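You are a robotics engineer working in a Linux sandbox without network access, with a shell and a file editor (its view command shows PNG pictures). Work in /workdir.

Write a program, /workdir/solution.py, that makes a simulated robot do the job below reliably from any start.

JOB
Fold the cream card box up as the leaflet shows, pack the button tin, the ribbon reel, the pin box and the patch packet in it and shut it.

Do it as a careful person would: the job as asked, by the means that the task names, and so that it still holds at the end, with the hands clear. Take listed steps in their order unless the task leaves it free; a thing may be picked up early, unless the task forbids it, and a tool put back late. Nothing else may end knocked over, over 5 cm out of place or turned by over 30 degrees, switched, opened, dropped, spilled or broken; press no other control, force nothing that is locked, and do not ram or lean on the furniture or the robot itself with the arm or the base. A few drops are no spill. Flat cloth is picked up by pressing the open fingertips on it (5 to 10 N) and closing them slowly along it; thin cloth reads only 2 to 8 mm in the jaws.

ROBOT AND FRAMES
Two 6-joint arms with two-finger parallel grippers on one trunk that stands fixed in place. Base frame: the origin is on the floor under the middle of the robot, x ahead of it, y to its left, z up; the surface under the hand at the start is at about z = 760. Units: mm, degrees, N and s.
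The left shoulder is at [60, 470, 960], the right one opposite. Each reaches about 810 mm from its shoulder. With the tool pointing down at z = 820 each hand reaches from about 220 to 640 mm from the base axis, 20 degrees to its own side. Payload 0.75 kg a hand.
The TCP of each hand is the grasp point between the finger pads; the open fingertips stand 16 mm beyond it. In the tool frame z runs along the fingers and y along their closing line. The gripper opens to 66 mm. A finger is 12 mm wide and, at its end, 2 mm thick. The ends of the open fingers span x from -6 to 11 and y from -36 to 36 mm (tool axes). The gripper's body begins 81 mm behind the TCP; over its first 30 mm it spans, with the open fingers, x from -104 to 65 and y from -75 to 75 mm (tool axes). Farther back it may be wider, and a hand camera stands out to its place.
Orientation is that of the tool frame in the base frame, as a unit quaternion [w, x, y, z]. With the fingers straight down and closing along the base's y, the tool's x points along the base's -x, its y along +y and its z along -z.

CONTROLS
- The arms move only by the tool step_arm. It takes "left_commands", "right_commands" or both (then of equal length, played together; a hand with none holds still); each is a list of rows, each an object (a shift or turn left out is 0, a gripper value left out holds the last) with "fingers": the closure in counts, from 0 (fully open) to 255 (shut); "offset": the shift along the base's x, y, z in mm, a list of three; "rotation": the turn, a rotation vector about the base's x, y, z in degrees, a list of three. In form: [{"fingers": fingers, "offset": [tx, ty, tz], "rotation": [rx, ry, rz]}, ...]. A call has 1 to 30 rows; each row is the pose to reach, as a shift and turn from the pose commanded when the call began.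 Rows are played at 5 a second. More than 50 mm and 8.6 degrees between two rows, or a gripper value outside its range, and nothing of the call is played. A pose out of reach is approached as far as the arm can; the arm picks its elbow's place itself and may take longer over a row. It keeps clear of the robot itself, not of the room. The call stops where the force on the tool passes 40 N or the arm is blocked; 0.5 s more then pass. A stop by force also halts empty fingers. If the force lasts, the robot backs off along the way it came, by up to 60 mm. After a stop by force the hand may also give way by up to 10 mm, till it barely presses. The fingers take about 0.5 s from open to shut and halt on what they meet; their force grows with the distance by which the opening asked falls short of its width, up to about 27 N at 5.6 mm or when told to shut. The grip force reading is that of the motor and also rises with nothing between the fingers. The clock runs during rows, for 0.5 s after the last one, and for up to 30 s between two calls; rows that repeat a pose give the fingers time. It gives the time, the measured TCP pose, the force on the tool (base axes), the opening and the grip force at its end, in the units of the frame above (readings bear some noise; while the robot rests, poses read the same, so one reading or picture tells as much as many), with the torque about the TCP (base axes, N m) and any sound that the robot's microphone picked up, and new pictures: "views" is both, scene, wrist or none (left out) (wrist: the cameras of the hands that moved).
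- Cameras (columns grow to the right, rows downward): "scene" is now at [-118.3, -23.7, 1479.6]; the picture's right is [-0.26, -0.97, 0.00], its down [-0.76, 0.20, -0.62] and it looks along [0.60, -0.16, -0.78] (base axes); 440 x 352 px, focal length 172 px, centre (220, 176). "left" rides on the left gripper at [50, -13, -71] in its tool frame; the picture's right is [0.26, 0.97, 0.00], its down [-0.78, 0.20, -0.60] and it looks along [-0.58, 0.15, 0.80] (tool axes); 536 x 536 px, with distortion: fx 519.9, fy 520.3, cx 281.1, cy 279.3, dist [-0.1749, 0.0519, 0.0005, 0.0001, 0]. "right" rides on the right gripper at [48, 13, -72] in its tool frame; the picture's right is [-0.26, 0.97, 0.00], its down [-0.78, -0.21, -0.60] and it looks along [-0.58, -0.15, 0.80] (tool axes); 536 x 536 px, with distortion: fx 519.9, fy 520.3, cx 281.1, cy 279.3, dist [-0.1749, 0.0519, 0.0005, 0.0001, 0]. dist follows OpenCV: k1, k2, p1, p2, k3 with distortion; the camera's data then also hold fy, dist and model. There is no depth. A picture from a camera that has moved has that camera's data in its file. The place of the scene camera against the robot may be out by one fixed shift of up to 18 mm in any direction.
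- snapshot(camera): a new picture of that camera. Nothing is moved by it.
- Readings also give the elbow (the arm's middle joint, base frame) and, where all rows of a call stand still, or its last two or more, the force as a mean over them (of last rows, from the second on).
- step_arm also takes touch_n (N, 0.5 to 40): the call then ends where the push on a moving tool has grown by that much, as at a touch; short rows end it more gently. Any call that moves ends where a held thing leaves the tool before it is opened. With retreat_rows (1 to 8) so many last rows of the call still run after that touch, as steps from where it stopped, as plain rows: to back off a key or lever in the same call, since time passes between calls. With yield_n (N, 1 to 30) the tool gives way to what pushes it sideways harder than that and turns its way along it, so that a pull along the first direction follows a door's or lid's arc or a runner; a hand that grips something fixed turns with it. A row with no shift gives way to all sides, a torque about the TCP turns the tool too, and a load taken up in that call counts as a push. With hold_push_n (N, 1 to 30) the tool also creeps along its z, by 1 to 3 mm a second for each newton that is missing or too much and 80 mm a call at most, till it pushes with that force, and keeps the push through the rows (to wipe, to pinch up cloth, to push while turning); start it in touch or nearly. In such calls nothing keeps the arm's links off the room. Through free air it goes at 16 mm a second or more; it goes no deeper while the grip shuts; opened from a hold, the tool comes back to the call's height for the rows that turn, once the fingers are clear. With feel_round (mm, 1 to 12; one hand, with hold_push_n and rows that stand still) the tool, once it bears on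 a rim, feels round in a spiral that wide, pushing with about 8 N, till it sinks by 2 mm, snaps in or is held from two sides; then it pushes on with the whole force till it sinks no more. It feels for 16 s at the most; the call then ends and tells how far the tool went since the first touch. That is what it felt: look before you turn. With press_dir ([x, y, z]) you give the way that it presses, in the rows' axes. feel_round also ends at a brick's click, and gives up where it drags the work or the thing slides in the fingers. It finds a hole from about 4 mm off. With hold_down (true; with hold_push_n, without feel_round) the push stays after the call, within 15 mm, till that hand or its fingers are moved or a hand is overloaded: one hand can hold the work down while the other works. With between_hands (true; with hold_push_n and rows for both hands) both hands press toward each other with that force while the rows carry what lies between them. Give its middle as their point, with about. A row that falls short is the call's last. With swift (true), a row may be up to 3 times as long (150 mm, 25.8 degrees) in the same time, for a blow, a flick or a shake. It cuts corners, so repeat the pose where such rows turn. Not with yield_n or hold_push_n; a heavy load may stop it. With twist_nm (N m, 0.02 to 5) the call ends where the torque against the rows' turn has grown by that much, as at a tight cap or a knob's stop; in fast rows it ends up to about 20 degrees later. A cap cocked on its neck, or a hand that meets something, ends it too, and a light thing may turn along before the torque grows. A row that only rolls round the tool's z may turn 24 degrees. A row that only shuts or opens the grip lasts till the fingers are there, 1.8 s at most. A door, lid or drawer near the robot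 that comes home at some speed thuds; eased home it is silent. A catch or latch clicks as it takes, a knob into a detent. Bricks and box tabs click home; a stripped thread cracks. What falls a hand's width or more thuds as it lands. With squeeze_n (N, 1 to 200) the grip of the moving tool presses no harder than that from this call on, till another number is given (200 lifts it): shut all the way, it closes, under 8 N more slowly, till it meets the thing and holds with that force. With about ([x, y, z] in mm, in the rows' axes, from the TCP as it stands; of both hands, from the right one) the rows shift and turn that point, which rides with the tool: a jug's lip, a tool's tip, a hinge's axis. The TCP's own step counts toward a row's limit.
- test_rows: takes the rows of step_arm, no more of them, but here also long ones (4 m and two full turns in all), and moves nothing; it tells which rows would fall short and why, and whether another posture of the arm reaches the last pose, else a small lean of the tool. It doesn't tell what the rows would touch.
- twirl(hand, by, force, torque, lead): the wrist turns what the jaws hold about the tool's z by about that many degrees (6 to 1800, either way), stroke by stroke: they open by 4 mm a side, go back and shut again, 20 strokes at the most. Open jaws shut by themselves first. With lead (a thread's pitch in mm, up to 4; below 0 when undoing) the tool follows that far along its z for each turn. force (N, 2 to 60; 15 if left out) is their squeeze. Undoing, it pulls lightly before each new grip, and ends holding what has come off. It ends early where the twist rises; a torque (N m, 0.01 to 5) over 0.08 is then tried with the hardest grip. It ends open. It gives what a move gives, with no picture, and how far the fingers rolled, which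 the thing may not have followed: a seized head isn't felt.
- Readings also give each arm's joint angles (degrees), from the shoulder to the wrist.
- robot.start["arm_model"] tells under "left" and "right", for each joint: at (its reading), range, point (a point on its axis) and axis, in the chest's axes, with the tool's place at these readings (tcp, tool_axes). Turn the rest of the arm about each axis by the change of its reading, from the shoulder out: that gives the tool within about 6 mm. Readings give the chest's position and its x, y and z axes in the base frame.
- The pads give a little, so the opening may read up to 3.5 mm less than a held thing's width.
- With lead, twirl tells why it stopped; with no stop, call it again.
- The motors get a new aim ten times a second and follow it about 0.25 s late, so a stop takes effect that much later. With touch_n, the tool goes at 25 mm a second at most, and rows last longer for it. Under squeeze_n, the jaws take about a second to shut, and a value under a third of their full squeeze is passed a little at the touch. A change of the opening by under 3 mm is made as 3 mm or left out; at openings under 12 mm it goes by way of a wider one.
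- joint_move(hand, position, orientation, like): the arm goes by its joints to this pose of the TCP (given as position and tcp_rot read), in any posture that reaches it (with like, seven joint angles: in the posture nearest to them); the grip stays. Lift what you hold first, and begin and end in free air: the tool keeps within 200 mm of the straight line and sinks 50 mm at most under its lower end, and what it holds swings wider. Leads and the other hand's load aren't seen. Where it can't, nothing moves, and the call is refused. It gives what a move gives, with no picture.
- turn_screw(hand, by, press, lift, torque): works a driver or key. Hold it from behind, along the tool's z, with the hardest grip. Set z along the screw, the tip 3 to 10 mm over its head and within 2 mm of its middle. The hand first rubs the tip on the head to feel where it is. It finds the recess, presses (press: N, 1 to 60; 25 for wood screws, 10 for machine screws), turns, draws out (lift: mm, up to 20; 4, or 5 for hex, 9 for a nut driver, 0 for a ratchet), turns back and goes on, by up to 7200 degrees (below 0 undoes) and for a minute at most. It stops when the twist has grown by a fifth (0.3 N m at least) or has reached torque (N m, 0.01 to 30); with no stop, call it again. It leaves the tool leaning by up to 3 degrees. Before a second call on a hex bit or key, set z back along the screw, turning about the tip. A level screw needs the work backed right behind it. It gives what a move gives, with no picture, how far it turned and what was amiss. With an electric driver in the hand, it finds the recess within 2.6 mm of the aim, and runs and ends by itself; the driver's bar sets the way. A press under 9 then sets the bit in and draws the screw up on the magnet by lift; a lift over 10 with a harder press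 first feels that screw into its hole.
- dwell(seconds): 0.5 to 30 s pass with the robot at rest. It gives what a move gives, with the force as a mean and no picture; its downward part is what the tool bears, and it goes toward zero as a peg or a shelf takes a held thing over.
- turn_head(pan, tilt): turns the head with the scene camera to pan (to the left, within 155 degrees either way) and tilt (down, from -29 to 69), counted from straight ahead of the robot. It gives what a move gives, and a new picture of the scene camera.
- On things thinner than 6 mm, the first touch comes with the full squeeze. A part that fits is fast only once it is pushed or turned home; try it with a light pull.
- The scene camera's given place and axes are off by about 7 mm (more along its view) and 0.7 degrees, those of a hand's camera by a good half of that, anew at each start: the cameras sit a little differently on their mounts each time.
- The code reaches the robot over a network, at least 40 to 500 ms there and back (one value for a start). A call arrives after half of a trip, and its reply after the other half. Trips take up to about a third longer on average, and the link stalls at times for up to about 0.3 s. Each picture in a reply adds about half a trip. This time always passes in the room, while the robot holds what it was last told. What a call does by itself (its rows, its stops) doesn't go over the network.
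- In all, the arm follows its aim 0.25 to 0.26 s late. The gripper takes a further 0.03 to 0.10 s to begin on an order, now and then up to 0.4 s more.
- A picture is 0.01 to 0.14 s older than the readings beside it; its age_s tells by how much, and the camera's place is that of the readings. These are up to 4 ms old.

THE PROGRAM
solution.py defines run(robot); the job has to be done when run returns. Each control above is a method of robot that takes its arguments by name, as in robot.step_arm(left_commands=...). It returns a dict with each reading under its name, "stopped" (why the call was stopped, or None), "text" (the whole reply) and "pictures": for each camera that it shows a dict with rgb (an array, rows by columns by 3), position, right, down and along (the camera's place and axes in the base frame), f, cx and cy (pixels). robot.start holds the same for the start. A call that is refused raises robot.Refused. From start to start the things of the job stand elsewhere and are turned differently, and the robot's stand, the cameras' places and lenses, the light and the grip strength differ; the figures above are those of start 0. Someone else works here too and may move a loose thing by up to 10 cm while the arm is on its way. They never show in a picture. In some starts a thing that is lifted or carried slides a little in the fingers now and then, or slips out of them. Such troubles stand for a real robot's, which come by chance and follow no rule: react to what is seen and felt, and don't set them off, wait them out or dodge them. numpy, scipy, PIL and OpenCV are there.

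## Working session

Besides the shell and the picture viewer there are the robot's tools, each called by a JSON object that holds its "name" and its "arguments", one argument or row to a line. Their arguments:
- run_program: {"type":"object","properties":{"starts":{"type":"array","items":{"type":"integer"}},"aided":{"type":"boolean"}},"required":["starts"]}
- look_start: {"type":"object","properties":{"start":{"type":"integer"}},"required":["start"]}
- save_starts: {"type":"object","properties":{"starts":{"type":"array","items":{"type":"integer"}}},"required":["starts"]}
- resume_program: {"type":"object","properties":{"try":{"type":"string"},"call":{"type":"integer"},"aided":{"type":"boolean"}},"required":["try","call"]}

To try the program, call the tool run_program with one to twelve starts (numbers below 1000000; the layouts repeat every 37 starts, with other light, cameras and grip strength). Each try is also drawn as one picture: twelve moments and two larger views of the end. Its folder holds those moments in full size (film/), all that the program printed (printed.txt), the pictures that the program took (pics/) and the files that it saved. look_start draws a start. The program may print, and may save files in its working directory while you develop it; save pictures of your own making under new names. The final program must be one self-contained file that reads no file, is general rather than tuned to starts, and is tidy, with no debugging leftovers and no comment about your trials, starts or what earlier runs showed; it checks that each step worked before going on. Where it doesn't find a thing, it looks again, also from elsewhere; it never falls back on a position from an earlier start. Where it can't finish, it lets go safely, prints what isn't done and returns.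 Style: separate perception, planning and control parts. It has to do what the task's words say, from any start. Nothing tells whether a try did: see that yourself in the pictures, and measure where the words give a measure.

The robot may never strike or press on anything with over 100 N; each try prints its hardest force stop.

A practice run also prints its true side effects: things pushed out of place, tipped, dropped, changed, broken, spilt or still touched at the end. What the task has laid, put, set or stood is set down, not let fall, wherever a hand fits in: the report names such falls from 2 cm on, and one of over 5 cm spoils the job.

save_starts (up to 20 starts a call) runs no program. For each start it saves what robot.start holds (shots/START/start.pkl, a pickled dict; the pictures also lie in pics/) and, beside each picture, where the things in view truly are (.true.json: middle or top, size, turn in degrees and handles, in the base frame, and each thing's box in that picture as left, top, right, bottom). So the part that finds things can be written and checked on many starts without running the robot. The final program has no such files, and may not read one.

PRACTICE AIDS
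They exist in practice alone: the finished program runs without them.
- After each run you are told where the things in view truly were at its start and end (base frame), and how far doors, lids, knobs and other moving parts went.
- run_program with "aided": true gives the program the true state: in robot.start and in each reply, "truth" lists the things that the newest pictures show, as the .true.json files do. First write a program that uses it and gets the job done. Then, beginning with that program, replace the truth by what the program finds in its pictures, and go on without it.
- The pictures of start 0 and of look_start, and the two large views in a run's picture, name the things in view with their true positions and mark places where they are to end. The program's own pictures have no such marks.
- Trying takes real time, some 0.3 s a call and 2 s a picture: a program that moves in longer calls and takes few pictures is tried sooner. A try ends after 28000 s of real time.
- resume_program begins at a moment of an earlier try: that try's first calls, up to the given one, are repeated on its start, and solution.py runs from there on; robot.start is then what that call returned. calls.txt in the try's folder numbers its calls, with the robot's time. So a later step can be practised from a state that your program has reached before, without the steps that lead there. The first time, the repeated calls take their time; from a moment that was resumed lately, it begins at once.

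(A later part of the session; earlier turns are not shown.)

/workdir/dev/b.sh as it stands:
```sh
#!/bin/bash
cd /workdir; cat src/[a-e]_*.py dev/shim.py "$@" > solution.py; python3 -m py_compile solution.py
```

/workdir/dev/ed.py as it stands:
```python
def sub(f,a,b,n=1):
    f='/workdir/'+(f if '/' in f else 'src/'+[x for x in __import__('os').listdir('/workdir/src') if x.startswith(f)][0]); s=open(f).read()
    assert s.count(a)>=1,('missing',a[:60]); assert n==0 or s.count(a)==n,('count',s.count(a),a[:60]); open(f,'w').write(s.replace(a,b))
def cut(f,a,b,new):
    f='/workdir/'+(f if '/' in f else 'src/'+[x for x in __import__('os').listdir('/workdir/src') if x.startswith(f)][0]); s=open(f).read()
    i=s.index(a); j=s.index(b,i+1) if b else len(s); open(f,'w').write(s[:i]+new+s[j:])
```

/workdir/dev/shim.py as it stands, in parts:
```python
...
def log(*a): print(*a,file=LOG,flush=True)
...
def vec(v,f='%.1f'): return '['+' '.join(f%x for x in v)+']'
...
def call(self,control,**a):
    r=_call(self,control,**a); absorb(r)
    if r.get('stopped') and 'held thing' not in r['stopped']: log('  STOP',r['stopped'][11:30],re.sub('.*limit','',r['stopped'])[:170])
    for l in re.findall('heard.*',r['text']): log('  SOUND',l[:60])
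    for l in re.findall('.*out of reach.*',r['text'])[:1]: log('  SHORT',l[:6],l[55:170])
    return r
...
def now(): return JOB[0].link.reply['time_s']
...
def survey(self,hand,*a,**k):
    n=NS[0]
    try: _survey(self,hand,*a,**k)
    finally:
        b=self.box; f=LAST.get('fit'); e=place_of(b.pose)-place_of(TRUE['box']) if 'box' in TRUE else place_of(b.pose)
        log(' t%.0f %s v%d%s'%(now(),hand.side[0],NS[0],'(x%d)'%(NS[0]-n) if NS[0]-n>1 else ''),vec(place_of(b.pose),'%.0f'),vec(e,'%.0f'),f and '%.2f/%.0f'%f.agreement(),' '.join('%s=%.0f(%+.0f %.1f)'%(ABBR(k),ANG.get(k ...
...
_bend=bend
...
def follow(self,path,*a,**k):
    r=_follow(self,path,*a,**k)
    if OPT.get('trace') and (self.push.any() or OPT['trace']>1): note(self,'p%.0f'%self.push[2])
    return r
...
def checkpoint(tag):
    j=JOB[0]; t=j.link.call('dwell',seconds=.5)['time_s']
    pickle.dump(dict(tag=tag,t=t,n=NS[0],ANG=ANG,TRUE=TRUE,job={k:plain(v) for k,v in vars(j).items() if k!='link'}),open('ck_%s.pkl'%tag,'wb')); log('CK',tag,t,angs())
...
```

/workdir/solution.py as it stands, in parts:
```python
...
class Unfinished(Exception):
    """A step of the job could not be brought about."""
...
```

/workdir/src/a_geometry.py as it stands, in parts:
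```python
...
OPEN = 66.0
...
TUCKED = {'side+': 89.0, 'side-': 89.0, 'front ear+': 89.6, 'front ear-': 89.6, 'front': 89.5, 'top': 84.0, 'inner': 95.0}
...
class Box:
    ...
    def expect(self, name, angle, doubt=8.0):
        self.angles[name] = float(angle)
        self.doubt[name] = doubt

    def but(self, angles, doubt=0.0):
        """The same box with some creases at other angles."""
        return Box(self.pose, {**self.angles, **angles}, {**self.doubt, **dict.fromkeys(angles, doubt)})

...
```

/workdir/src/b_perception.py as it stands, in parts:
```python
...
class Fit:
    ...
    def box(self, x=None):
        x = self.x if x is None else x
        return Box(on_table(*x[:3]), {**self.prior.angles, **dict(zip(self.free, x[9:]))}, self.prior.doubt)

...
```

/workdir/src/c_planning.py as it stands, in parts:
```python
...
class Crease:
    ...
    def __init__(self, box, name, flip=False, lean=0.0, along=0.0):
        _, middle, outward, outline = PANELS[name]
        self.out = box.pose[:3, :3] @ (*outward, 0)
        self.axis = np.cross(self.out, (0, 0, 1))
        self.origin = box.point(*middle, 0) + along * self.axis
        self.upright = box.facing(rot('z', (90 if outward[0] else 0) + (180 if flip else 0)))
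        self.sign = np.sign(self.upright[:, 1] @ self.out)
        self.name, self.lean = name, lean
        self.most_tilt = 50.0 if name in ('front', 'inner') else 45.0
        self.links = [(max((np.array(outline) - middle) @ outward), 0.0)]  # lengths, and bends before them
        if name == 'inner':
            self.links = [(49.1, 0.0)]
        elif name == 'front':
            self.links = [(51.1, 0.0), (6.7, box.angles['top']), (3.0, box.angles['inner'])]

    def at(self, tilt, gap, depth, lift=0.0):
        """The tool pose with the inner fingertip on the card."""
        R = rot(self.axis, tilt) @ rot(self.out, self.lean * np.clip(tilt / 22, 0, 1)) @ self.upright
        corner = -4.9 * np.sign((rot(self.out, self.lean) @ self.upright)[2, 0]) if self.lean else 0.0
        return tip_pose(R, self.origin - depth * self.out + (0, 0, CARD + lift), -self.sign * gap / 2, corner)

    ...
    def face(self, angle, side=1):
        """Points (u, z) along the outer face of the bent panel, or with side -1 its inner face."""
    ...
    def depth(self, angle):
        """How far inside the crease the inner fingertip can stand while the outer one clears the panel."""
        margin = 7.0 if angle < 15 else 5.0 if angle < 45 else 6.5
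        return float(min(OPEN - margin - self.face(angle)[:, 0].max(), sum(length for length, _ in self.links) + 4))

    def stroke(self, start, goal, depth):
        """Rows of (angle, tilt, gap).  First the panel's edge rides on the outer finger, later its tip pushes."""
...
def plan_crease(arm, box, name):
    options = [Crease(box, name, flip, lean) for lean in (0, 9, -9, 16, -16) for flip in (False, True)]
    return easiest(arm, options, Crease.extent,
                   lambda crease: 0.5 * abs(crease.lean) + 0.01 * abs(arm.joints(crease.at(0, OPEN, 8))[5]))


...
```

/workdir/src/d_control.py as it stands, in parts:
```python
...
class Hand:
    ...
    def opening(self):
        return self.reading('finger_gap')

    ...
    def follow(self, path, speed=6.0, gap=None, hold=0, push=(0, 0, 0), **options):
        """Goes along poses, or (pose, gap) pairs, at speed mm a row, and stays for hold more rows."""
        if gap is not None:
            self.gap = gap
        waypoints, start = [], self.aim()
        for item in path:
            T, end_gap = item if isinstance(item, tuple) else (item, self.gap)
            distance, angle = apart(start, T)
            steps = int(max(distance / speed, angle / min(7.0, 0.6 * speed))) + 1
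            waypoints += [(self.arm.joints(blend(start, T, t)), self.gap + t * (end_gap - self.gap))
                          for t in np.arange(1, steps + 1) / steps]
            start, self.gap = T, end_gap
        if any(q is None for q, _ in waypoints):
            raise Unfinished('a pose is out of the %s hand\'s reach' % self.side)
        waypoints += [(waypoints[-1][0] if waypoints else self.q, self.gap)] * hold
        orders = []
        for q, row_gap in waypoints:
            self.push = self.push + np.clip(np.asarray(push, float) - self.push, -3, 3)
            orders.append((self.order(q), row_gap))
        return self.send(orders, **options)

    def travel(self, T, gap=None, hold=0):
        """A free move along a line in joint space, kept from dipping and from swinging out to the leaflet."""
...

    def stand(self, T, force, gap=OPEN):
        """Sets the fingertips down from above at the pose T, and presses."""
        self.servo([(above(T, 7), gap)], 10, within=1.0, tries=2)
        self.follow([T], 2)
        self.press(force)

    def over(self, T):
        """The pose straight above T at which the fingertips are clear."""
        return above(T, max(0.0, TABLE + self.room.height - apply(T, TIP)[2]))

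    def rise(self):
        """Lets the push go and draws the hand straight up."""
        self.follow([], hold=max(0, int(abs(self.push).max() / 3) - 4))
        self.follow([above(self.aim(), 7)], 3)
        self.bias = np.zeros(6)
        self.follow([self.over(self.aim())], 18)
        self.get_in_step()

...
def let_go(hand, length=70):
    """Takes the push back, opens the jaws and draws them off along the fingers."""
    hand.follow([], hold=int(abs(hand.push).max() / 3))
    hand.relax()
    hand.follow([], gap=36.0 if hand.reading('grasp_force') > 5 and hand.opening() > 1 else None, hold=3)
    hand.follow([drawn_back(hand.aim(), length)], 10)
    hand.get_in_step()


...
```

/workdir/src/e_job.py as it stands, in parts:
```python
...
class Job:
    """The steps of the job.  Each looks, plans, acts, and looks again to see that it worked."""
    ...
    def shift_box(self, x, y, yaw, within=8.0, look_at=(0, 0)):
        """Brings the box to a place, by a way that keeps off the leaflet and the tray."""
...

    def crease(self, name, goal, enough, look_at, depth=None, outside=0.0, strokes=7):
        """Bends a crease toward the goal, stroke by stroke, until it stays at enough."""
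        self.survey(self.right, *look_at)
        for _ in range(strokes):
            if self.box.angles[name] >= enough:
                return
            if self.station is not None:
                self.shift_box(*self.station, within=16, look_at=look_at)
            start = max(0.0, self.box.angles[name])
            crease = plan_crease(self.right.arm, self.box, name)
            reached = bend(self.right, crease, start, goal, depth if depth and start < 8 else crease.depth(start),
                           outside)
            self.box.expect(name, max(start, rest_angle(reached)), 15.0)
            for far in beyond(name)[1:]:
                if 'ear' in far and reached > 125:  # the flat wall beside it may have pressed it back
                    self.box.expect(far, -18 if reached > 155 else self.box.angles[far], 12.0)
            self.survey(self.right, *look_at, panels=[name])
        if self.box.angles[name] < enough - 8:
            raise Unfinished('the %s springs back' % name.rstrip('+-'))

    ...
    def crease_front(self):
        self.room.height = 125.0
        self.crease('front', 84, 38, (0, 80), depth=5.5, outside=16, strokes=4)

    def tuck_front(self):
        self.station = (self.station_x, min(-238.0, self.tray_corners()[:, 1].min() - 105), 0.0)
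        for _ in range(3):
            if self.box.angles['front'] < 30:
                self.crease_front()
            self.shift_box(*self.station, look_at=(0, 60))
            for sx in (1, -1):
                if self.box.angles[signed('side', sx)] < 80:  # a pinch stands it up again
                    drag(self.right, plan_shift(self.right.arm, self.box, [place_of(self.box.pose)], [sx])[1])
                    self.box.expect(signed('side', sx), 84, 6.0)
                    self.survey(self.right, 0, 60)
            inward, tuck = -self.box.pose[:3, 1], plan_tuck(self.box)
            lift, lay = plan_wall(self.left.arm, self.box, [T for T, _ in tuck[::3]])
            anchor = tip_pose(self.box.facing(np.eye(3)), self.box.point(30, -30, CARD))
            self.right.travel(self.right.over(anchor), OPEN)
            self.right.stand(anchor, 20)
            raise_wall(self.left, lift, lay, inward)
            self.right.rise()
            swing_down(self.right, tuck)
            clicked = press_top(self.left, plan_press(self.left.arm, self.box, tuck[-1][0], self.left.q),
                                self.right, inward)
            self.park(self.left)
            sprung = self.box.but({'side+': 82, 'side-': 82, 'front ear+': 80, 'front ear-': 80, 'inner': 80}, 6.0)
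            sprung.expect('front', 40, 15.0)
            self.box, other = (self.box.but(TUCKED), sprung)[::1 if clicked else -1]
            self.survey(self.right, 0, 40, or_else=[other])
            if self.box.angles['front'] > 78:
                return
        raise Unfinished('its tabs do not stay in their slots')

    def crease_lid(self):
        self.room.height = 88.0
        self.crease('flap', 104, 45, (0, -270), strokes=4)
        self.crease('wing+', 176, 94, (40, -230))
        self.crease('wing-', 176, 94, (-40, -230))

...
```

```bash
cd /workdir && for s in 11 3; do echo "== $s"; cut -c1-200 runs/085_start$s/log.txt | sed -n '/CK fold_ears/,$p' | grep -v "things v" ; done
```

```text
== 11
CK fold_ears 584.6 fe+=77 fe-=82 s+=71 s-=69 be-=79 be+=79
 t587 r v37 [380 -261 -0] [-8 3 1] 0.78/190 
  bend 0->55 d10 lean 0
 t622 r v38 [378 -265 0] [-9 1 0] 0.82/280 top=14(-14 1.0) inner=-1(+13 1.0)
  bend 12->72 d11 lean 0
 t658 r v39 [376 -270 1] [-10 1 1] 0.77/287 top=21(-21 0.9) inner=-0(+22 0.9)
 t679 r v40 [387 -256 -0] [-11 1 1] 0.79/208 top=21(-21 1.0) inner=-0(+24 1.0)
  bend 24->89 d16 lean 0
 t711 r v41 [386 -265 -0] [-10 1 -0] 0.80/274 top=27(-27 1.0) inner=1(+29 1.0)
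  bend 30->155 d18 lean 0
 t750 r v42 [387 -275 0] [-8 1 0] 0.71/340 top=37(-37 0.7) inner=32(+39 0.8)
 t771 r v43 [387 -260 -1] [-11 -2 0] 0.83/240 top=37(-37 1.0) inner=32(+34 1.0)
  bend 66->165 d38 lean 0
 t810 r v45(x2) [384 -257 0] [-12 1 0] 0.74/350 top=56(-56 0.6) inner=37(+51 0.6)
CK crease_hem 814.6 top=56 inner=37 fe+=78 fe-=82 s+=73 s-=83 be-=78 be+=78
 t816 r v46 [384 -257 0] [-12 1 0] 0.73/340 be-=78(+7 1.0) top=56(-56 0.5) inner=37(+58 0.5)
  bend 0->50 d6 lean 0
 t854 r v47 [386 -257 0] [-8 2 0] 0.77/372 be-=78(+9 1.0) front=23(+2 0.7) top=56(-56 0.9) inner=35(+61 0.9)
  bend 25->75 d7 lean 0
 t889 r v48 [384 -257 1] [-10 2 1] 0.71/364 be-=78(+11 1.0) front=38(+2 0.7) top=54(-54 0.8) inner=34(+59 0.8)
CK crease_front 893.9 top=54 front=38 inner=34 fe+=78 fe-=82 s+=75 s-=81 be-=78 be+=78
 t912 r v49 [388 -241 -0] [-10 -0 1] 0.70/383 be-=78(+11 0.0) top=54(-54 0.5) inner=34(+58 0.5)
 t933 r v50 [388 -240 -1] [-9 0 0] 0.67/331 be-=78(+10 0.2) top=54(-54 1.0) inner=34(+57 1.0)
  STOP row 3 (right hand):  at 40 N (the readings are from after the stop); the commanded pose is now the measured one
  SHORT right  an: row 1 (row 1: the arm can't take that pose from this posture; short by 0.0 mm and 3.0 degrees)
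  SOUND heard: thud
 t1076 r v51 [380 -258 -13] [6 36 -0] 0.48/243 be-=77(+10 0.0)
CK tuck_front 1091.2 top=56 front=44 inner=33 fe+=84 fe-=83 s+=87 s-=83 be-=77 be+=78
 t1095 r v52 [362 -293 -13] [-12 1 0] 0.73/133 
 t1120 r v53 [385 -237 -1] [-13 3 0] 0.88/143 
  bend 0->55 d16 lean 0
 t1153 r v54 [388 -229 -1] [-11 1 1] 0.89/193 flap=23(+1 1.0)
  bend 24->104 d22 lean 0
 t1190 r v55 [387 -207 -2] [-11 3 0] 0.77/200 flap=41(+1 1.0)
 t1211 r v56 [385 -238 -0] [-13 3 1] 0.74/198 
  bend 41->104 d28 lean 0
 t1243 r v57 [386 -234 -1] [-12 4 0] 0.85/248 flap=53(-1 1.0)
 t1245 r v58 [384 -236 -1] [-14 2 0] 0.85/206 
  bend 0->60 d15 lean -16
 t1283 r v59 [385 -238 -1] [-10 -0 -0] 0.74/346 w+=31(-1 0.8)
  bend 29->154 d22 lean -16
 t1329 r v60 [383 -237 -1] [-10 1 1] 0.84/292 w+=76(-1 0.9)
  STOP row 3 (right hand):  at 40 N (the readings are from after the stop); the commanded pose is now the measured one
  bend 75->155 d47 lean -16
 t1363 r v61 [381 -237 -1] [-11 1 1] 0.86/279 w+=84(-1 0.9)
  bend 83->176 d48 lean -16
 t1396 r v62 [382 -238 -1] [-11 1 1] 0.83/268 w+=89(-1 0.8)
  bend 88->176 d48 lean -16
 t1427 r v63 [381 -238 -1] [-11 1 1] 0.86/268 w+=90(-1 0.9)
  STOP row 5 (right hand):  at 44 N (the readings are from after the stop); the commanded pose is now the measured one
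  bend 90->160 d48 lean -16
 t1461 r v64 [382 -238 -1] [-11 1 1] 0.87/270 w+=91(-1 1.0)
  bend 90->176 d48 lean -16
 t1492 r v65 [384 -239 -1] [-11 1 1] 0.87/275 w+=91(-1 0.9)
 t1495 r v66 [382 -237 -1] [-13 3 1] 0.85/267 
  bend 0->25 d15 lean 0
 t1525 r v67 [383 -240 -1] [-10 -0 1] 0.79/362 w-=0(-0 1.0)
  bend 0->25 d15 lean 0
 t1557 r v68 [383 -240 -1] [-9 -0 1] 0.79/356 w-=0(-1 1.0)
  bend 0->25 d15 lean 0
 t1591 r v69 [381 -240 -1] [-9 -0 1] 0.78/355 be-=77(-5 0.6) w-=0(-1 1.0)
  bend 0->60 d15 lean 0
 t1629 r v70 [379 -238 -2] [-10 2 0] 0.78/304 w-=30(-1 1.0)
  bend 29->154 d22 lean 0
 t1668 r v71 [377 -236 -2] [-10 4 0] 0.80/334 w-=81(+13 0.8)
CK crease_lid 1670.4 top=56 front=45 inner=33 fe+=84 fe-=83 s+=87 s-=83 be-=77 w-=81 flap=53 w+=91 be+=78
 t1687 r v72 [388 -218 -4] [-10 3 1] 0.50/288 w-=81(+13 0.0)
 t1699 l v73 [381 -210 -5] [-17 11 0] 0.59/464 be+=78(-7 0.4) w-=81(+10 0.3)
 t1727 r v74 [385 -212 -5] [-8 1 0] 0.73/381 w-=81(+6 0.7)
 t1750 r v75 [384 -214 -5] [-8 -1 0] 0.75/280 be+=92(+1 0.7) w-=81(+6 0.0)
 t1772 r v76 [386 -208 -3] [-9 1 1] 0.69/422 be-=91(-1 0.9)
 t1822 r v77 [395 -212 -8] [-11 3 1] 0.55/394 s-=83(+6 0.7) back=20(+0 0.7)
CK raise_lid 1831.6 top=56 front=44 inner=38 fe+=81 fe-=83 s+=86 s-=83 back=20 be-=91 w-=81 lid=10 flap=48 w+=91 be+=91
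  take button tin r 270 c3 False g66.0/0
  take button tin r 210 c6 True g47.1/13
  put [355 -247 -128] True g57.4
 t1928 r v83 [398 -213 -9] [-8 2 0] 0.53/343 s-=83(+18 0.7) w+=91(-6 0.9)
  take pin box l 180 c0 False g57.7/0
  take pin box l 180 c0 False g57.4/0
  take pin box l 180 c0 False g59.8/0
  take pin box l 180 c0 False g57.7/0
  take pin box l 180 c0 False g59.8/0
  take pin box l 180 c0 False g57.7/0
  take pin box l 180 c0 False g57.7/0
  take pin box l 180 c0 False g57.7/0
  take pin box l 180 c0 False g57.7/0
  take pin box l 180 c0 False g57.7/0
  take pin box l 180 c0 False g57.0/0
  take pin box l 180 c0 False g58.0/0
  take pin box l 180 c0 False g59.8/0
  take pin box l 180 c0 False g57.4/0
FAIL Unfinished('they do not all stay in the box') [('pack', 2004)]
END 2219.2 top=57 front=55 inner=38 fe+=83 fe-=83 s+=83 s-=83 back=20 be-=91 w-=81 lid=10 flap=48 w+=91 be+=91
== 3
CK fold_ears 662.8 fe-=82 fe+=78 s-=69 s+=66 be-=79 be+=80
 t665 r v40 [385 -247 -4] [-9 1 -0] 0.84/178 
  bend 0->40 d10 lean 0
 t707 r v41 [384 -255 -4] [-7 -1 0] 0.80/282 inner=16(-1 0.9)
  bend 15->75 d11 lean 0
 t742 r v42 [381 -260 -3] [-8 -1 -0] 0.77/265 inner=26(+1 0.9)
  bend 27->97 d17 lean 0
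 t777 r v43 [379 -263 -3] [-8 -1 0] 0.68/342 inner=44(+3 0.6)
 t797 r v44 [389 -248 -1] [-7 -0 0] 0.74/230 
  bend 45->155 d24 lean 0
 t832 r v45 [387 -247 -0] [-7 0 1] 0.78/295 inner=78(+3 0.8)
  bend 81->165 d51 lean 0
 t866 r v46 [384 -251 -0] [-8 0 -0] 0.70/294 inner=85(-1 0.6)
CK crease_hem 869.6 top=3 inner=85 fe-=82 fe+=78 s-=84 s+=66 be-=78 be+=80
 t871 r v47 [385 -252 -0] [-7 -1 -0] 0.76/321 
  bend 0->50 d6 lean 0
 t906 r v48 [383 -254 0] [-8 0 0] 0.72/330 front=22(+1 0.7)
  bend 23->78 d6 lean 0
 t942 r v49 [384 -256 0] [-5 1 0] 0.75/334 front=34(+1 0.7)
  bend 35->84 d12 lean 0
 t972 r v50 [383 -259 1] [-6 -1 0] 0.74/352 front=29(+1 0.6)
  bend 30->80 d9 lean 0
 t1009 r v51 [384 -262 1] [-5 -4 0] 0.67/374 front=47(-5 0.7) inner=73(+8 0.7)
CK crease_front 1014.4 front=47 top=3 inner=73 fe-=82 fe+=78 s-=79 s+=72 be-=78 be+=80
 t1033 r v52 [389 -235 -1] [-6 -0 0] 0.71/384 
 t1054 r v53 [389 -236 -1] [-7 -3 0] 0.70/340 inner=73(+5 0.5)
  SOUND heard: click, click
 t1202 r v54 [381 -222 -3] [-7 4 -0] 0.73/285 
CK tuck_front 1214.8 front=90 top=82 inner=97 fe-=90 fe+=90 s-=89 s+=89 be-=78 be+=80
 t1218 r v55 [382 -230 -3] [-6 -4 -0] 0.95/122 
  bend 0->55 d16 lean 0
 t1255 r v56 [381 -226 -3] [-6 0 -0] 0.89/188 flap=26(+2 0.9)
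  bend 28->104 d23 lean 0
 t1285 r v57 [380 -226 -3] [-7 -1 1] 0.82/240 flap=51(+2 0.8)
 t1288 r v58 [380 -227 -3] [-7 -2 1] 0.76/226 
  bend 0->55 d15 lean -16
 t1328 r v59 [377 -226 -4] [-7 -1 0] 0.67/303 w+=17(-1 1.0)
 t1349 r v60 [386 -240 -0] [-9 -2 1] 0.79/214 
  bend 15->80 d16 lean -16
 t1393 r v61 [380 -237 -1] [-7 -1 -0] 0.75/265 w+=42(-1 1.0)
  bend 41->161 d27 lean -16
 t1432 r v62 [377 -239 -1] [-7 -2 -0] 0.78/274 w+=88(-1 0.8)
  bend 87->176 d48 lean -16
 t1466 r v63 [376 -239 -1] [-6 -1 -0] 0.77/285 w+=100(-1 1.0)
 t1471 r v64 [375 -239 -1] [-7 -1 -0] 0.79/252 
  bend 0->55 d15 lean 0
 t1508 r v65 [374 -238 -1] [-7 0 -0] 0.75/270 w-=27(-0 1.0)
  bend 27->92 d21 lean 0
 t1543 r v66 [370 -236 -1] [-10 1 1] 0.71/362 w-=46(-0 0.9)
 t1565 r v67 [388 -243 -0] [-7 -1 1] 0.70/323 
  bend 46->161 d28 lean 0
 t1608 r v68 [389 -240 -1] [-6 2 0] 0.70/266 w-=87(-1 0.8)
  bend 87->176 d48 lean 0
 t1645 r v69 [392 -241 -0] [-7 -0 1] 0.66/394 w-=96(-1 0.7)
CK crease_lid 1650.4 front=90 top=82 inner=98 fe-=90 fe+=90 s-=89 s+=89 be-=78 w-=96 be+=80 w+=99 flap=50
 t1667 r v70 [389 -214 -4] [-6 2 -0] 0.63/270 
 t1677 l v71 [387 -217 -4] [-8 -1 -0] 0.74/442 
 t1701 r v72 [387 -219 -4] [-7 -3 0] 0.64/367 
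 t1730 r v74(x2) [390 -216 -4] [-4 0 -0] 0.69/390 be+=91(-1 0.7)
 t1755 r v75 [391 -212 -3] [-6 0 -0] 0.60/430 be-=94(+1 0.7)
 t1806 r v76 [387 -213 -5] [-6 2 -1] 0.67/332 back=25(-2 0.9)
CK raise_lid 1811.5 front=90 top=81 inner=98 fe-=90 fe+=90 s-=90 s+=90 back=25 be-=94 w-=96 lid=-1 be+=91 w+=99 flap=51
  take button tin r 60 c6 True g47.2/13
  put [349 -250 205] True g57.0
 t1898 r v82 [385 -214 -4] [-8 1 -0] 0.70/272 
  take pin box r 90 c14 True g50.4/12
  put [417 -256 -4] True g60.5
 t1972 r v86 [386 -211 -4] [-7 4 -0] 0.67/332 
  take patch packet l 180 c0 True g40.9/12
  put [342 62 62] True g50.8
  take patch packet r 0 c3 True g40.9/12
  put [353 -181 -4] True g50.8
 t2081 r v92 [385 -213 -4] [-8 2 -0] 0.67/269 
  take ribbon reel l 0 c0 True g48.6/12
  put [342 62 62] True g58.8
  take ribbon reel r 60 c3 True g48.6/12
  put [422 -187 -64] True g58.8
 t2186 r v98 [386 -214 -4] [-7 1 0] 0.57/386 
 t2195 r v99 [385 -212 -4] [-8 3 0] 0.59/390 
CK pack 2204.9 front=90 top=81 inner=98 fe-=90 fe+=90 s-=90 s+=90 back=25 be-=94 w-=96 lid=-1 be+=91 w+=99 flap=51
 t2212 l v101 [386 -216 -4] [-7 -1 -0] 0.79/532 
 t2228 r v102 [387 -215 -4] [-6 -0 -0] 0.64/378 flap=51(+6 0.4)
 t2280 l v103 [387 -213 -4] [-5 -3 -0] 0.74/406 
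 t2418 r v109(x6) [387 -213 -4] [30 -41 11] 0.74/406 be-=89(+5 0.0) lid=54(+34 0.7)
FAIL Unfinished('the box is not seen as it should be') [('shut', 2075), ('survey_lid', 2150), ('survey_lid', 2068), ('survey', 2145), ('survey', 1727)]
END 2438.3 front=90 top=81 inner=98 fe-=90 fe+=90 s-=90 s+=90 back=52 be-=89 w-=96 lid=54 be+=89 w+=99 flap=72
```

```bash
cd /workdir/dev && cat > p1.py <<'E'
from ed import *
sub('dev/shim.py',"log('  STOP',r['stopped'][11:30],re.sub('.*limit','',r['stopped'])[:170])","log('  STOP',r['stopped'][11:30],re.sub('.*limit','',r['stopped'])[:9 if 'limit' in r['stopped'] else 120],'t%.0f'%r['time_s'],' '.join('%s:%d'%(f.name,f.lineno) for f in traceback.extract_stack()[-6:-1] if f.name not in ('send','follow','call')))\n    if r.get('time_s',0)>OPT.get('until',1e9): OPT.pop('until'); raise Unfinished('time')")
E
python3 p1.py; cat > x1.py <<'E'
def setup(job):
    OPT['trace']=1; OPT['keys']=['side-']; OPT['until']=165
def extra(job): pass
E
./b.sh dev/x1.py; cat r.py; python3 r.py 085 | head -50; grep -n "def bend" ../solution.py
```

```text
import sys,glob
for run in sorted(glob.glob('/workdir/runs/'+sys.argv[1]+'*')):
    calls={l.split()[1]:l.split()[0] for l in open(run+'/calls.txt') if 'dwell' in l}
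    print(run.split('/')[-1],' '.join('%s:%s'%(l.split()[1],calls.get('%.1f'%float(l.split()[2]),'?')) for l in open(run+'/log.txt') if l.startswith('CK')))
085_start0 find_work:26 fold_sides:194 fold_ears:279 crease_hem:353
085_start11 find_work:27 fold_sides:209 fold_ears:297 crease_hem:412 crease_front:452 tuck_front:548 crease_lid:858 raise_lid:915
085_start3 find_work:26 fold_sides:252 fold_ears:347 crease_hem:455 crease_front:530 tuck_front:639 crease_lid:860 raise_lid:920 pack:1126
085_start30 find_work:25 fold_sides:220 fold_ears:314
085_start5 find_work:25
085_start7 find_work:27
1487:def bend(hand, crease, start, goal, depth, outside=0.0):
2160:def bend(hand,c,start,goal,depth,*a):
```

{"name": "resume_program", "arguments": {
  "try": "085_start5",
  "call": 25,
  "aided": true
}}

```text
start 5: the program ran to its end; ended at 166 s after 59 calls; force stops 1, the hardest at 40 N; side effects: kit is still touched; picture: runs/086_start5/film.png
truly, at the start (base frame, mm): cream card box middle [445.0, -250.0, 761.0], turned 180.0 degrees; button tin middle [423.0, 169.0, 774.0], turned -93.0 degrees; cream card box inside top [445.0, -252.0, 763.0], turned 180.0 degrees; ribbon reel middle [333.0, 87.0, 774.0], turned -93.0 degrees; pin box middle [419.0, 83.0, 773.0], turned -93.0 degrees; patch packet middle [337.0, 173.0, 774.0], turned -93.0 degrees; wooden tray middle [378.0, 128.0, 766.0], turned -93.0 degrees; cream card box right side middle [323.0, -250.0, 761.0], turned to 0.0 degrees (shut 90.0, open 0.0); cream card box right front ear middle [323.0, -133.0, 761.0], turned to -0.0 degrees (shut 90.0, open 0.0); cream card box front wall middle [445.0, -133.0, 761.0], turned to -0.0 degrees (shut 90.0, open 0.0); cream card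 box wall top middle [445.0, -104.0, 761.0], turned to 0.0 degrees (shut 90.0, open 0.0); cream card box inner wall middle [445.0, -76.0, 761.0], turned to 0.0 degrees (shut 90.0, open 0.0); cream card box right back ear middle [323.0, -367.0, 761.0], turned to 0.0 degrees (shut 90.0, open 0.0); cream card box back wall middle [445.0, -368.0, 761.0], turned to -0.0 degrees (shut 90.0, open 0.0); cream card box left side middle [567.0, -250.0, 761.0], turned to -0.0 degrees (shut 90.0, open 0.0); cream card box left front ear middle [567.0, -133.0, 761.0], turned to -0.0 degrees (shut 90.0, open 0.0)
truly, at the end (base frame, mm): cream card box middle [449.0, -250.0, 761.0], turned 180.0 degrees; button tin middle [423.0, 169.0, 774.0], turned -93.0 degrees; ribbon reel middle [333.0, 87.0, 774.0], turned -93.0 degrees; pin box middle [419.0, 83.0, 773.0], turned -93.0 degrees; patch packet middle [337.0, 173.0, 774.0], turned -93.0 degrees; cream card box right side middle [335.0, -249.0, 780.0], turned to 46.4 degrees (shut 90.0, open 0.0); cream card box right front ear middle [336.0, -132.0, 780.0], turned to -0.0 degrees (shut 90.0, open 0.0); cream card box right back ear middle [335.0, -366.0, 780.0], turned to 0.0 degrees (shut 90.0, open 0.0); cream card box front wall middle [450.0, -133.0, 762.0], turned to 0.1 degrees (shut 90.0, open 0.0); cream card box back wall middle [449.0, -367.0, 762.0], turned to 0.0 degrees (shut 90.0, open 0.0); cream card box wall top middle [450.0, -104.0, 762.0], turned to -0.0 degrees (shut 90.0, open 0.0); cream card box inner wall middle [450.0, -75.0, 762.0], turned to -0.0 degrees (shut 90.0, open 0.0); cream card box left side middle [571.0, -251.0, 762.0], turned to 0.0 degrees (shut 90.0, open 0.0); cream card box right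 lid wing middle [336.0, -482.0, 762.0], turned to 0.0 degrees (shut 90.0, open 0.0); cream card box lid middle [448.0, -479.0, 762.0], turned to -0.0 degrees (shut 90.0, open 0.0); cream card box left front ear middle [572.0, -133.0, 762.0], turned to 0.0 degrees (shut 90.0, open 0.0)
truly, parts that move: cream card box right side turns from 90 (shut) to 0 (open) degrees: 0 at the start, 0 to 91.9 on the way, 46.4 at the end; cream card box right front ear turns from 90 (shut) to 0 (open) degrees: -0 at the start, -0 to -0 on the way, -0 at the end; cream card box front wall turns from 90 (shut) to 0 (open) degrees: -0 at the start, -0 to 0.1 on the way, 0.1 at the end; cream card box wall top turns from 90 (shut) to 0 (open) degrees: 0 at the start, 0 to 0 on the way, -0 at the end; cream card box inner wall turns from 90 (shut) to 0 (open) degrees: 0 at the start, 0 to 0 on the way, -0 at the end; cream card box right back ear turns from 90 (shut) to 0 (open) degrees: 0 at the start, 0 to 0 on the way, 0 at the end; cream card box back wall turns from 90 (shut) to 0 (open) degrees: -0 at the start, -0 to -0 on the way, 0 at the end; cream card box left side turns from 90 (shut) to 0 (open) degrees: -0 at the start, -0 to -0 on the way, 0 at the end
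FAIL time
```

```bash
cd /workdir && cut -c1-150 runs/086_start5/log.txt; sed -n 1487,1520p solution.py | cat -n | sed -n '5,34p' | cut -c1-60
```

```text
RESUME /workdir/runs/085_start5/ck_find_work.pkl
 t63 r v11 [436 -243 0] [-9 7 0] 1.00/105 
   s2 r [-89 -1 8] [-155 -1 5] F [1 0 -1] g66.1/0 [9 -7 -0] 
   p-17 r [-90 -3 3] [-156 -3 -1] F [2 1 17] g65.9/0 [9 -7 -0] 
   p-21 r [-90 -3 2] [-156 -3 -0] F [3 3 19] g65.5/0 [9 -7 -0] 
   p-24 r [-90 -3 2] [-156 -3 -1] F [4 3 21] g65.5/0 [9 -7 -0] 
   p-26 r [-90 -3 2] [-156 -3 -1] F [2 3 22] g65.3/0 [9 -7 -0] 
   p-26 r [-94 -3 2] [-156 -3 -0] F [-3 1 23] g62.3/3 [8 -7 -0] 
   p-26 r [-95 -3 2] [-148 -4 0] F [1 3 17] g53.3/8 [7 -7 -0] 
   p-30 r [-95 -3 2] [-148 -4 7] F [-3 -1 25] g52.9/7 [7 -7 -0] s-=8
   p-30 r [-95 -3 3] [-142 -4 24] F [-4 -2 26] g52.0/8 [7 -7 -0] s-=28
   p-28 r [-95 -3 3] [-132 -4 38] F [-9 -5 28] g50.4/6 [7 -7 -0] s-=48
   p-22 r [-95 -3 4] [-134 -2 40] F [-3 -1 21] g53.3/0 [7 -7 -0] s-=19
   p-10 r [-94 -2 2] [-159 -2 3] F [-3 -0 12] g64.6/0 [8 -7 -0] s-=19
   p-10 r [-94 -2 2] [-159 -2 3] F [-3 -0 12] g64.6/0 [8 -7 -0] s-=19
   p-1 r [-92 -4 10] [-157 -4 10] F [2 1 -2] g65.5/0 [9 -7 -0] s-=19
  bend 0->45 d8 lean 0
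 t103 r v12 [438 -244 1] [-7 6 1] 0.95/200 s-=19(-0 1.0)
   s2 r [-85 -1 9] [-151 -1 9] F [-0 0 1] g65.5/0 [7 -6 -1] s-=19
   p-17 r [-84 -1 2] [-150 -1 2] F [-0 -1 17] g65.5/0 [7 -6 -1] s-=19
   p-21 r [-84 -1 2] [-150 -1 2] F [0 -1 20] g65.5/0 [7 -6 -1] s-=19
   p-23 r [-84 -1 2] [-150 -1 2] F [-1 0 23] g65.5/0 [7 -6 -1] s-=19
   p-23 r [-85 -2 2] [-148 -2 2] F [-2 0 20] g62.6/0 [6 -6 -1] s-=19
   p-23 r [-85 -2 2] [-145 -2 3] F [-2 0 21] g59.9/9 [6 -6 -1] s-=20
   p-25 r [-88 -2 3] [-141 -2 18] F [-2 -0 22] g55.1/0 [8 -6 -1] s-=35
   p-26 r [-88 -2 3] [-133 -1 31] F [-4 -2 25] g52.7/4 [8 -6 -1] s-=53
   p-25 r [-89 -2 4] [-125 -2 38] F [-6 -4 26] g49.7/8 [8 -6 -1] s-=66
  STOP row 2 (right hand):  at 40 N  t128 bend:2161 bend:1516
   p-10 r [-85 0 2] [-150 -0 2] F [-1 2 8] g65.5/0 [13 -6 -1] s-=32
   p-10 r [-85 0 2] [-150 -0 2] F [-1 2 8] g65.5/0 [13 -6 -1] s-=32
   p-1 r [-85 -0 11] [-151 -2 11] F [-0 0 -2] g66.1/0 [12 -6 -1] s-=32
  bend 19->74 d12 lean 0
 t139 r v13 [443 -243 0] [-7 7 0] 0.94/171 s-=32(-1 1.0)
   s2 r [-81 -1 8] [-147 -1 9] F [1 1 0] g66.1/0 [7 -7 -0] s-=32
   p-14 r [-80 -2 3] [-146 -2 2] F [1 1 17] g65.9/0 [7 -7 -0] s-=32
   p-16 r [-80 -2 3] [-146 -2 2] F [-1 -0 16] g66.1/0 [7 -7 -0] s-=32
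   p-18 r [-80 -2 2] [-146 -2 2] F [0 1 16] g66.1/0 [7 -7 -0] s-=32
   p-21 r [-80 -2 2] [-146 -2 2] F [2 1 18] g66.1/0 [7 -7 -0] s-=32
   p-21 r [-81 -2 2] [-143 -2 2] F [-0 1 17] g61.7/1 [7 -7 -0] s-=32
   p-21 r [-82 -2 2] [-140 -2 2] F [0 1 17] g58.7/6 [6 -7 -0] s-=32
   p-22 r [-82 -2 3] [-134 -2 16] F [-2 -1 20] g54.5/8 [6 -7 -0] s-=52
   p-22 r [-82 -2 3] [-125 -2 26] F [-3 -1 20] g49.5/0 [6 -7 -0] s-=72
   p-22 r [-82 -3 3] [-113 -2 33] F [-4 -2 22] g43.0/0 [6 -7 -0] s-=92
   p-16 r [-82 -2 3] [-116 -2 36] F [-1 1 19] g47.5/0 [6 -7 -0] s-=85
FAIL Unfinished('time') [('fold_sides', 1816), ('crease', 1805), ('bend', 2161), ('bend', 1517), ('follow', 2179), ('follow', 1399), ('send', 1362), (
END 166.3 s-=46
     5	    if outside:
     6	        hand.follow([crease.at(tilt, OPEN, depth - ou
     7	    hand.stand(crease.at(tilt, OPEN, depth), force)
     8	
     9	    gap, surplus = crease.gap(start, depth, tilt), 0.
    10	    if start < 32:
    11	        hand.follow([(crease.at(tilt, gap + 2, depth)
    12	        hand.follow([crease.at(tilt, gap, depth)], 5,
    13	        surplus = float(np.clip(hand.opening() - gap 
    14	    rows = crease.stroke(start, goal, depth + surplus
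    15	    if start < 12:
    16	        rows = [(start, t, gap + surplus) for t in (-
    17	
    18	    reached = start
    19	    for part in np.array_split(rows, (len(rows) + 3) 
    20	        riding = start < 32 and part[0][0] - part[0][
    21	        path = [(crease.at(t, g - 1, depth), g - (5 i
    22	        angle, tilt, gap = part[-1]
    23	        ran = hand.follow(path, 6 if riding else 8, p
    24	                          push=hand.trimmed(force if 
    25	        if not ran or (riding and hand.opening() < ga
    26	            break
    27	        reached = angle
    28	
    29	    gap = min(OPEN, hand.opening() + 6)
    30	    hand.follow([(crease.at(tilt, gap, depth), gap)],
    31	    hand.follow([(crease.at(t, OPEN, depth), OPEN) fo
    32	    hand.rise()
    33	    return reached
    34	
```

```bash
cd /workdir && python3 -c "
import cv2,numpy as np
a=[cv2.imread('runs/085_start7/v015.png'),cv2.imread('runs/085_start5/v014.png')]
cv2.imwrite('v/a.png',np.hstack(a))"
```

```text
(no output)
```

View /workdir/v/a.png

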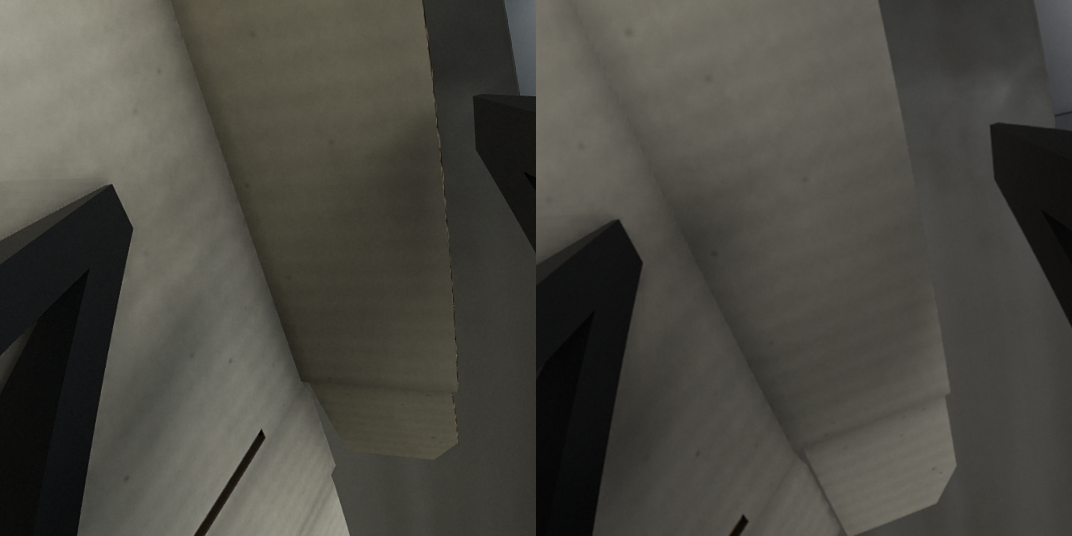

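```bash
cd /workdir/dev && cat > p1.py <<'E'
from ed import *
sub('d',"np.clip(np.asarray(push, float) - self.push, -3, 3)","np.clip(np.asarray(push, float) - self.push, -3, (3, 3, 6))")
sub('d','''    def stand(self, T''','''    def ease_off(self, force=0.0):
        self.follow([], hold=int(np.ceil(max(abs(self.push[:2]).max() / 3, (-self.push[2] - force) / 6, 0))),
                    push=(0, 0, -force))

    def stand(self, T''')
sub('d',"        self.follow([], hold=max(0, int(abs(self.push).max() / 3) - 4))\n","        self.ease_off(min(12.0, -self.push[2]))\n")
sub('d',"    hand.follow([], hold=int(abs(hand.push).max() / 3))\n","    hand.ease_off()\n",2)
cut('d','def bend(','    rows = crease.stroke(start','''def catch_edge(hand, crease, start, depth, tilt):
    """Closes the outer finger on the panel's edge.  Gives how much farther in than planned the inner one stands."""
    gap = crease.gap(start, depth, tilt)
    hand.follow([(crease.at(tilt, gap + 2, depth), gap + 2)], 1.5, push=hand.push)
    hand.follow([crease.at(tilt, gap, depth)], 5, gap=0, hold=4, push=hand.push, squeeze_n=9)
    return hand.opening() - gap + 1


def bend(hand, crease, start, goal, depth):
    """One stroke.  Gives the angle that the panel got to; less than planned where it slipped off the finger."""
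    tilt, force = -2.8 if start < 12 else 0.0, 23 if depth < 16 else 19
    hand.travel(hand.over(crease.at(0, OPEN, depth - crease.detour)), OPEN)
    if crease.detour:
        hand.follow([crease.at(tilt, OPEN, depth - crease.detour, 8)], 10)
    for tries_left in (2, 1, 0):
        hand.stand(crease.at(tilt, OPEN, depth), force)
        surplus = catch_edge(hand, crease, start, depth, tilt) if start < 32 else 0.0
        nearest, farthest = crease.footing if start < 8 else (-np.inf, np.inf)
        if nearest < depth + surplus < farthest or not tries_left:
            break
        hand.ease_off()
        hand.follow([], gap=OPEN, hold=2)
        if surplus < -10:  # the outer fingertip has slid over the edge
            depth, tilt = depth - 2, tilt - 1.2
        else:
            depth += np.clip(np.clip(depth + surplus, nearest + 2, farthest - 2) - depth - surplus, -4, 4)

    surplus = float(np.clip(surplus, -6, 4))
    gap = crease.gap(start, depth, tilt)
''')
cut('d',"    gap = min(OPEN, hand.opening() + 6)\n","    hand.rise()\n    return reached","""    hand.ease_off(8)  # opening the tilted jaws drives the inner fingertip down
    gap = min(OPEN, hand.opening() + 6)
    hand.follow([(crease.at(tilt, gap, depth), gap)], 2, hand.opening(), push=hand.push)
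    hand.follow([(crease.at(t, OPEN, depth), OPEN) for t in (min(tilt, 25), 0)], 5, push=hand.push)
""")
sub('c','''        if name == 'inner':
            self.links = [(49.1, 0.0)]
        elif name == 'front':
            self.links = [(51.1, 0.0), (6.7, box.angles['top']), (3.0, box.angles['inner'])]
''','''        self.first_depth, self.footing = OPEN, (0.8, 20.0)  # for the first stroke: where to aim, and where to stand
        self.detour = 0.0  # how far outside its place the hand comes down
        if name == 'inner':  # on the strip between the two creases, or the wrong one gives
            self.links, self.first_depth, self.footing = [(49.1, 0.0)], 7.0, (1.2, 5.4)
        elif name == 'front':
            self.links = [(51.1, 0.0), (6.7, box.angles['top']), (3.0, box.angles['inner'])]
            self.first_depth, self.footing, self.detour = 5.5, (-np.inf, np.inf), 16.0
''')
sub('c',"        return float(min(OPEN - margin - self.face(angle)[:, 0].max(), sum(length for length, _ in self.links) + 4))",
"""        return float(min(OPEN - margin - self.face(angle)[:, 0].max(), sum(length for length, _ in self.links) + 4,
                         self.first_depth if angle < 8 else OPEN))""")
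cut('e','    def crease(self, name','            self.box.expect(name, max(start','''    def crease(self, name, goal, enough, look_at, strokes=8):
        """Bends a crease toward the goal, stroke by stroke, until it stays at enough, or near it and gives no more."""
        self.survey(self.right, *look_at)
        start = -np.inf
        for _ in range(strokes):
            angle = self.box.angles[name]
            if angle >= enough or enough - 6 < angle < start + 2:
                return
            if self.station is not None:
                self.shift_box(*self.station, within=16, look_at=look_at)
            start = max(0.0, self.box.angles[name])
            crease = plan_crease(self.right.arm, self.box, name)
            reached = bend(self.right, crease, start, goal, crease.depth(start))
''')
sub('e',"self.crease('front', 84, 38, (0, 80), depth=5.5, outside=16, strokes=4)","self.crease('front', 84, 32, (0, 80), strokes=4)")
sub('e',"self.crease('flap', 104, 45, (0, -270), strokes=4)","self.crease('flap', 104, 45, (0, -270))")
sub('e',"""            self.box, other = (self.box.but(TUCKED), sprung)[::1 if clicked else -1]
            self.survey(self.right, 0, 40, or_else=[other])
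""","""            self.box = self.box.but(TUCKED) if clicked else sprung
            self.survey(self.right, 0, 40, or_else=[sprung] if clicked else [])
""")
sub('dev/shim.py',"def bend(hand,c,start,goal,depth,*a):\n    r=_bend(hand,c,start,goal,depth,*a); log('  bend %.0f->%.0f d%.0f lean %d'%(start,r,depth,c.lean)); return r",
"""_catch=catch_edge; CATCH=[]
def catch_edge(hand,c,start,depth,tilt):
    r=_catch(hand,c,start,depth,tilt); CATCH.append(depth+r); return r
def bend(hand,c,start,goal,depth,*a):
    del CATCH[:]; r=_bend(hand,c,start,goal,depth,*a); log('  bend %.0f->%.0f d%.0f lean %d'%(start,r,depth,c.lean),vec(CATCH) if CATCH else ''); return r
_lower=lower
def lower(hand,T):
    r=_lower(hand,T)
    if not r: log('  lower blocked at',vec(hand.now()[:3,3]-T[:3,3]),'F',vec(hand.force()))
    return r""")
E
python3 p1.py; cat > x1.py <<'E'
def setup(job):
    f=Job.lead_flap
    def sw(self,*a): checkpoint('swing'); OPT['trace']=2; OPT['keys']=['back','lid','flap']; OPT['cams']=('scene',); f(self,*a)
    Job.lead_flap=sw
    if OPT.get('from')=='raise_lid': OPT['until']=2000
def extra(job): pass
E
./b.sh dev/x1.py; sed -n '/^def search_place/,/^def find_blank/p' ../src/b_perception.py
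```

```text
def search_place(view, box, reach, turn, step, blur):
    """The shift and turn on the table, about the box's supposed pose, that fits the picture best."""
    loose = [far for name, doubt in box.doubt.items() if doubt > 5 for far in beyond(name)]
    grid = np.arange(-reach, reach + 0.1, step)
    shifts = np.stack(np.meshgrid(grid, grid, [0.0]), -1).reshape(-1, 1, 3)
    to_camera = inv(view.pose)
    best = (-np.inf, box.pose)
    for angle in np.arange(-turn, turn + 0.01, step / 3):
        trial = Box(box.pose @ turn_about('z', (0, -40, 0), angle), box.angles)
        edges = Edges(view, trial, among=[name for name in NAMES if name not in loose])
        edges.select(~edges.crowded)
        if len(edges.uv) < 10:
            continue
        edges.select(slice(None, None, 1 + len(edges.uv) // 200))
        uv = view.pixels(apply(to_camera @ trial.pose, edges.placed(box.angles)) + shifts @ to_camera[:3, :3].T)
        contrast = np.clip(edges.strength(view, uv, blur), -0.1, 0.25) - 0.02
        score = (contrast * edges.weight * view.shows(uv)).mean(1)
        if score.max() > best[0]:
            best = (score.max(), shift(*shifts[score.argmax(), 0]) @ trial.pose)
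    return best[1]


def search_angle(view, box, camera, name):
    """The angle of one crease that fits the picture best; the expected one is favoured a little."""
    loose = [far for other in beyond(name)[1:] if box.doubt.get(other, 0) > 5 for far in beyond(other)]
    among = [far for far in beyond(name) if far not in loose]
    trials = np.arange(-42.0 if 'ear' in name else -3.0, 110.0, 1.5)
    trials = trials[abs(trials - np.clip(box.angles[name], 0, 100)) < 3.2 * box.doubt[name]] if 'ear' not in name else trials
    scores = -np.minimum(0.1 * ((trials - box.angles[name]) / box.doubt[name]) ** 2, 1.0)
    for k, angle in enumerate(trials):
        edges = Edges(view, Box(box.pose, {**box.angles, name: angle}), camera, among)
        edges.select(view.shows(edges.uv) & ~edges.crowded & edges.swing_with(name))
        if len(edges.uv):
            scores[k] += (np.clip(edges.strength(view, edges.uv[None], 1.3), -0.03, 0.15) - 0.06)[0] @ edges.weight
    return float(trials[np.argmax(scores)])


class Fit:
    """Fits the box's pose and doubtful angles to one picture.  play: how far the camera may be off (degrees, mm)."""

    def __init__(self, view, box, play=(0.3, 1.0), reach=10.0):
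        self.view, self.prior, self.play = view, box, np.repeat(play, 3)
        self.free = [name for name in HINGES if box.doubt.get(name, 0) > 0]
        self.x = np.r_[place_of(box.pose), np.zeros(6), [box.angles[name] for name in self.free]]
        self.expected = self.x.copy()
        self.spread = np.r_[30, 30, 8, self.play, [box.doubt[name] for name in self.free]]
        self.error = self.spread
        loose = [name for name in self.free if box.doubt[name] > 5]
        firm = [name for name in NAMES if not any(name in beyond(other) for other in loose)]
        for share in (1.0, 0.6, 0.4):
            self.refine(max(2.5, share * reach), firm)
        for name in loose:
            self.x[9 + self.free.index(name)] = search_angle(view, self.box(), self.camera(), name)
        for pixels in (4.0, 2.5, 2.0):
            self.refine(pixels, NAMES)
        self.due, self.edges = self.visible(NAMES), self.visible(NAMES)
        if len(self.edges.uv):
            self.edges.match(view, 2.0).select(abs(self.edges.offset) < 1.2)

    def box(self, x=None):
        x = self.x if x is None else x
        return Box(on_table(*x[:3]), {**self.prior.angles, **dict(zip(self.free, x[9:]))}, self.prior.doubt)

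    def camera(self, x=None):
        return self.view.pose @ twist((self.x if x is None else x)[3:9], np.array([0, 0, -100.0]))

    def visible(self, among):
        edges = Edges(self.view, self.box(), self.camera(), among)
        return edges.select(self.view.shows(edges.uv))

    def refine(self, reach, among):
        edges = self.visible(among)
        if reach > 5:
            edges.select(~edges.crowded)
        if len(edges.uv) < 8 or len(edges.match(self.view, reach).uv) < 8:
            return

        def residuals(x):
            box = self.box(x)
            misfit = edges.misfit(self.view, inv(self.camera(x)) @ box.pose, box.angles) / (reach / 3)
            return np.r_[np.sign(misfit) * np.sqrt(np.log1p(misfit ** 2)), (x - self.expected) / self.spread]

        solution = least_squares(residuals, self.x, x_scale=self.spread, max_nfev=12)
        self.x = solution.x
        self.error = np.sqrt(np.diag(np.linalg.inv(solution.jac.T @ solution.jac)))

    def agreement(self, name=None):
        """The share of the edges, or of those that tell one angle, that the picture bears out, and their number."""
        met, due = [edges.weight @ (~edges.crowded & (edges.swing_with(name) if name else True))
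                    for edges in (self.edges, self.due)]
        return met / max(due, 1.0), due

    def merit(self):
        share, due = self.agreement()
        return (share - 0.35) * due

    def sound(self):
        """Whether the picture settles the box's pose."""
        share, due = self.agreement()
        least = 0.46 if due > 150 and self.prior.angles['front'] > 78 else 0.56  # a folded box has many faint edges
        return share > least and due > 50 and self.error[:2].max() < 3.0 and self.error[2] < 0.8

    def shows(self, name):
        share, due = self.agreement(name)
        return share > 0.55 and due > 6

    def result(self):
        box = self.box()
        for name, error in zip(self.free, self.error[9:]):
            box.doubt[name] = float(np.clip(3 * error, 2.0, max(2.0, self.prior.doubt[name])))
        return box


def find_box(view, box):
    """The box near where it was, or farther off if that fits the picture clearly better."""
    def fit_within(reach, turn, step):
        guess = Box(search_place(view, box, reach, turn, step, step), box.angles, box.doubt)
        return Fit(view, guess, reach=2.5 * step)

    fit = fit_within(9, 2, 3.0)
    for search in ((36, 9, 4.0), (114, 48, 6.0)):
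        if fit.agreement()[0] < 0.78 or not fit.sound():
            wide = fit_within(*search)
            fit = wide if wide.merit() > 1.1 * fit.merit() + 3 else fit

    # The edges of a wall run side by side, and one may have been taken for another.
    if fit.agreement()[0] < 0.6:
        found = fit.box().pose
        for x, y in ((0, 10), (0, -10), (8, 0), (-8, 0)):
            beside = Fit(view, Box(found @ shift(x, y, 0), box.angles, box.doubt), reach=5.0)
            fit = beside if beside.merit() > fit.merit() + 2 else fit

    # Creases that the picture does not bear out may have been knocked, so they are sought anew.
    amiss = [name for name in fit.free if fit.agreement(name)[0] < 0.5 and fit.agreement(name)[1] > 6]
    if amiss:
        doubt = {name: 7.0 for near in amiss for name in beyond(near) if name in fit.free and name != 'top'}
        found = fit.box()
        anew = Fit(view, Box(found.pose, {**found.angles, **{name: box.angles[name] for name in doubt}},
                             {**box.doubt, **doubt}), reach=6.0)
        fit = anew if anew.merit() > fit.merit() + 2 else fit
    return fit


def find_blank(view):
```

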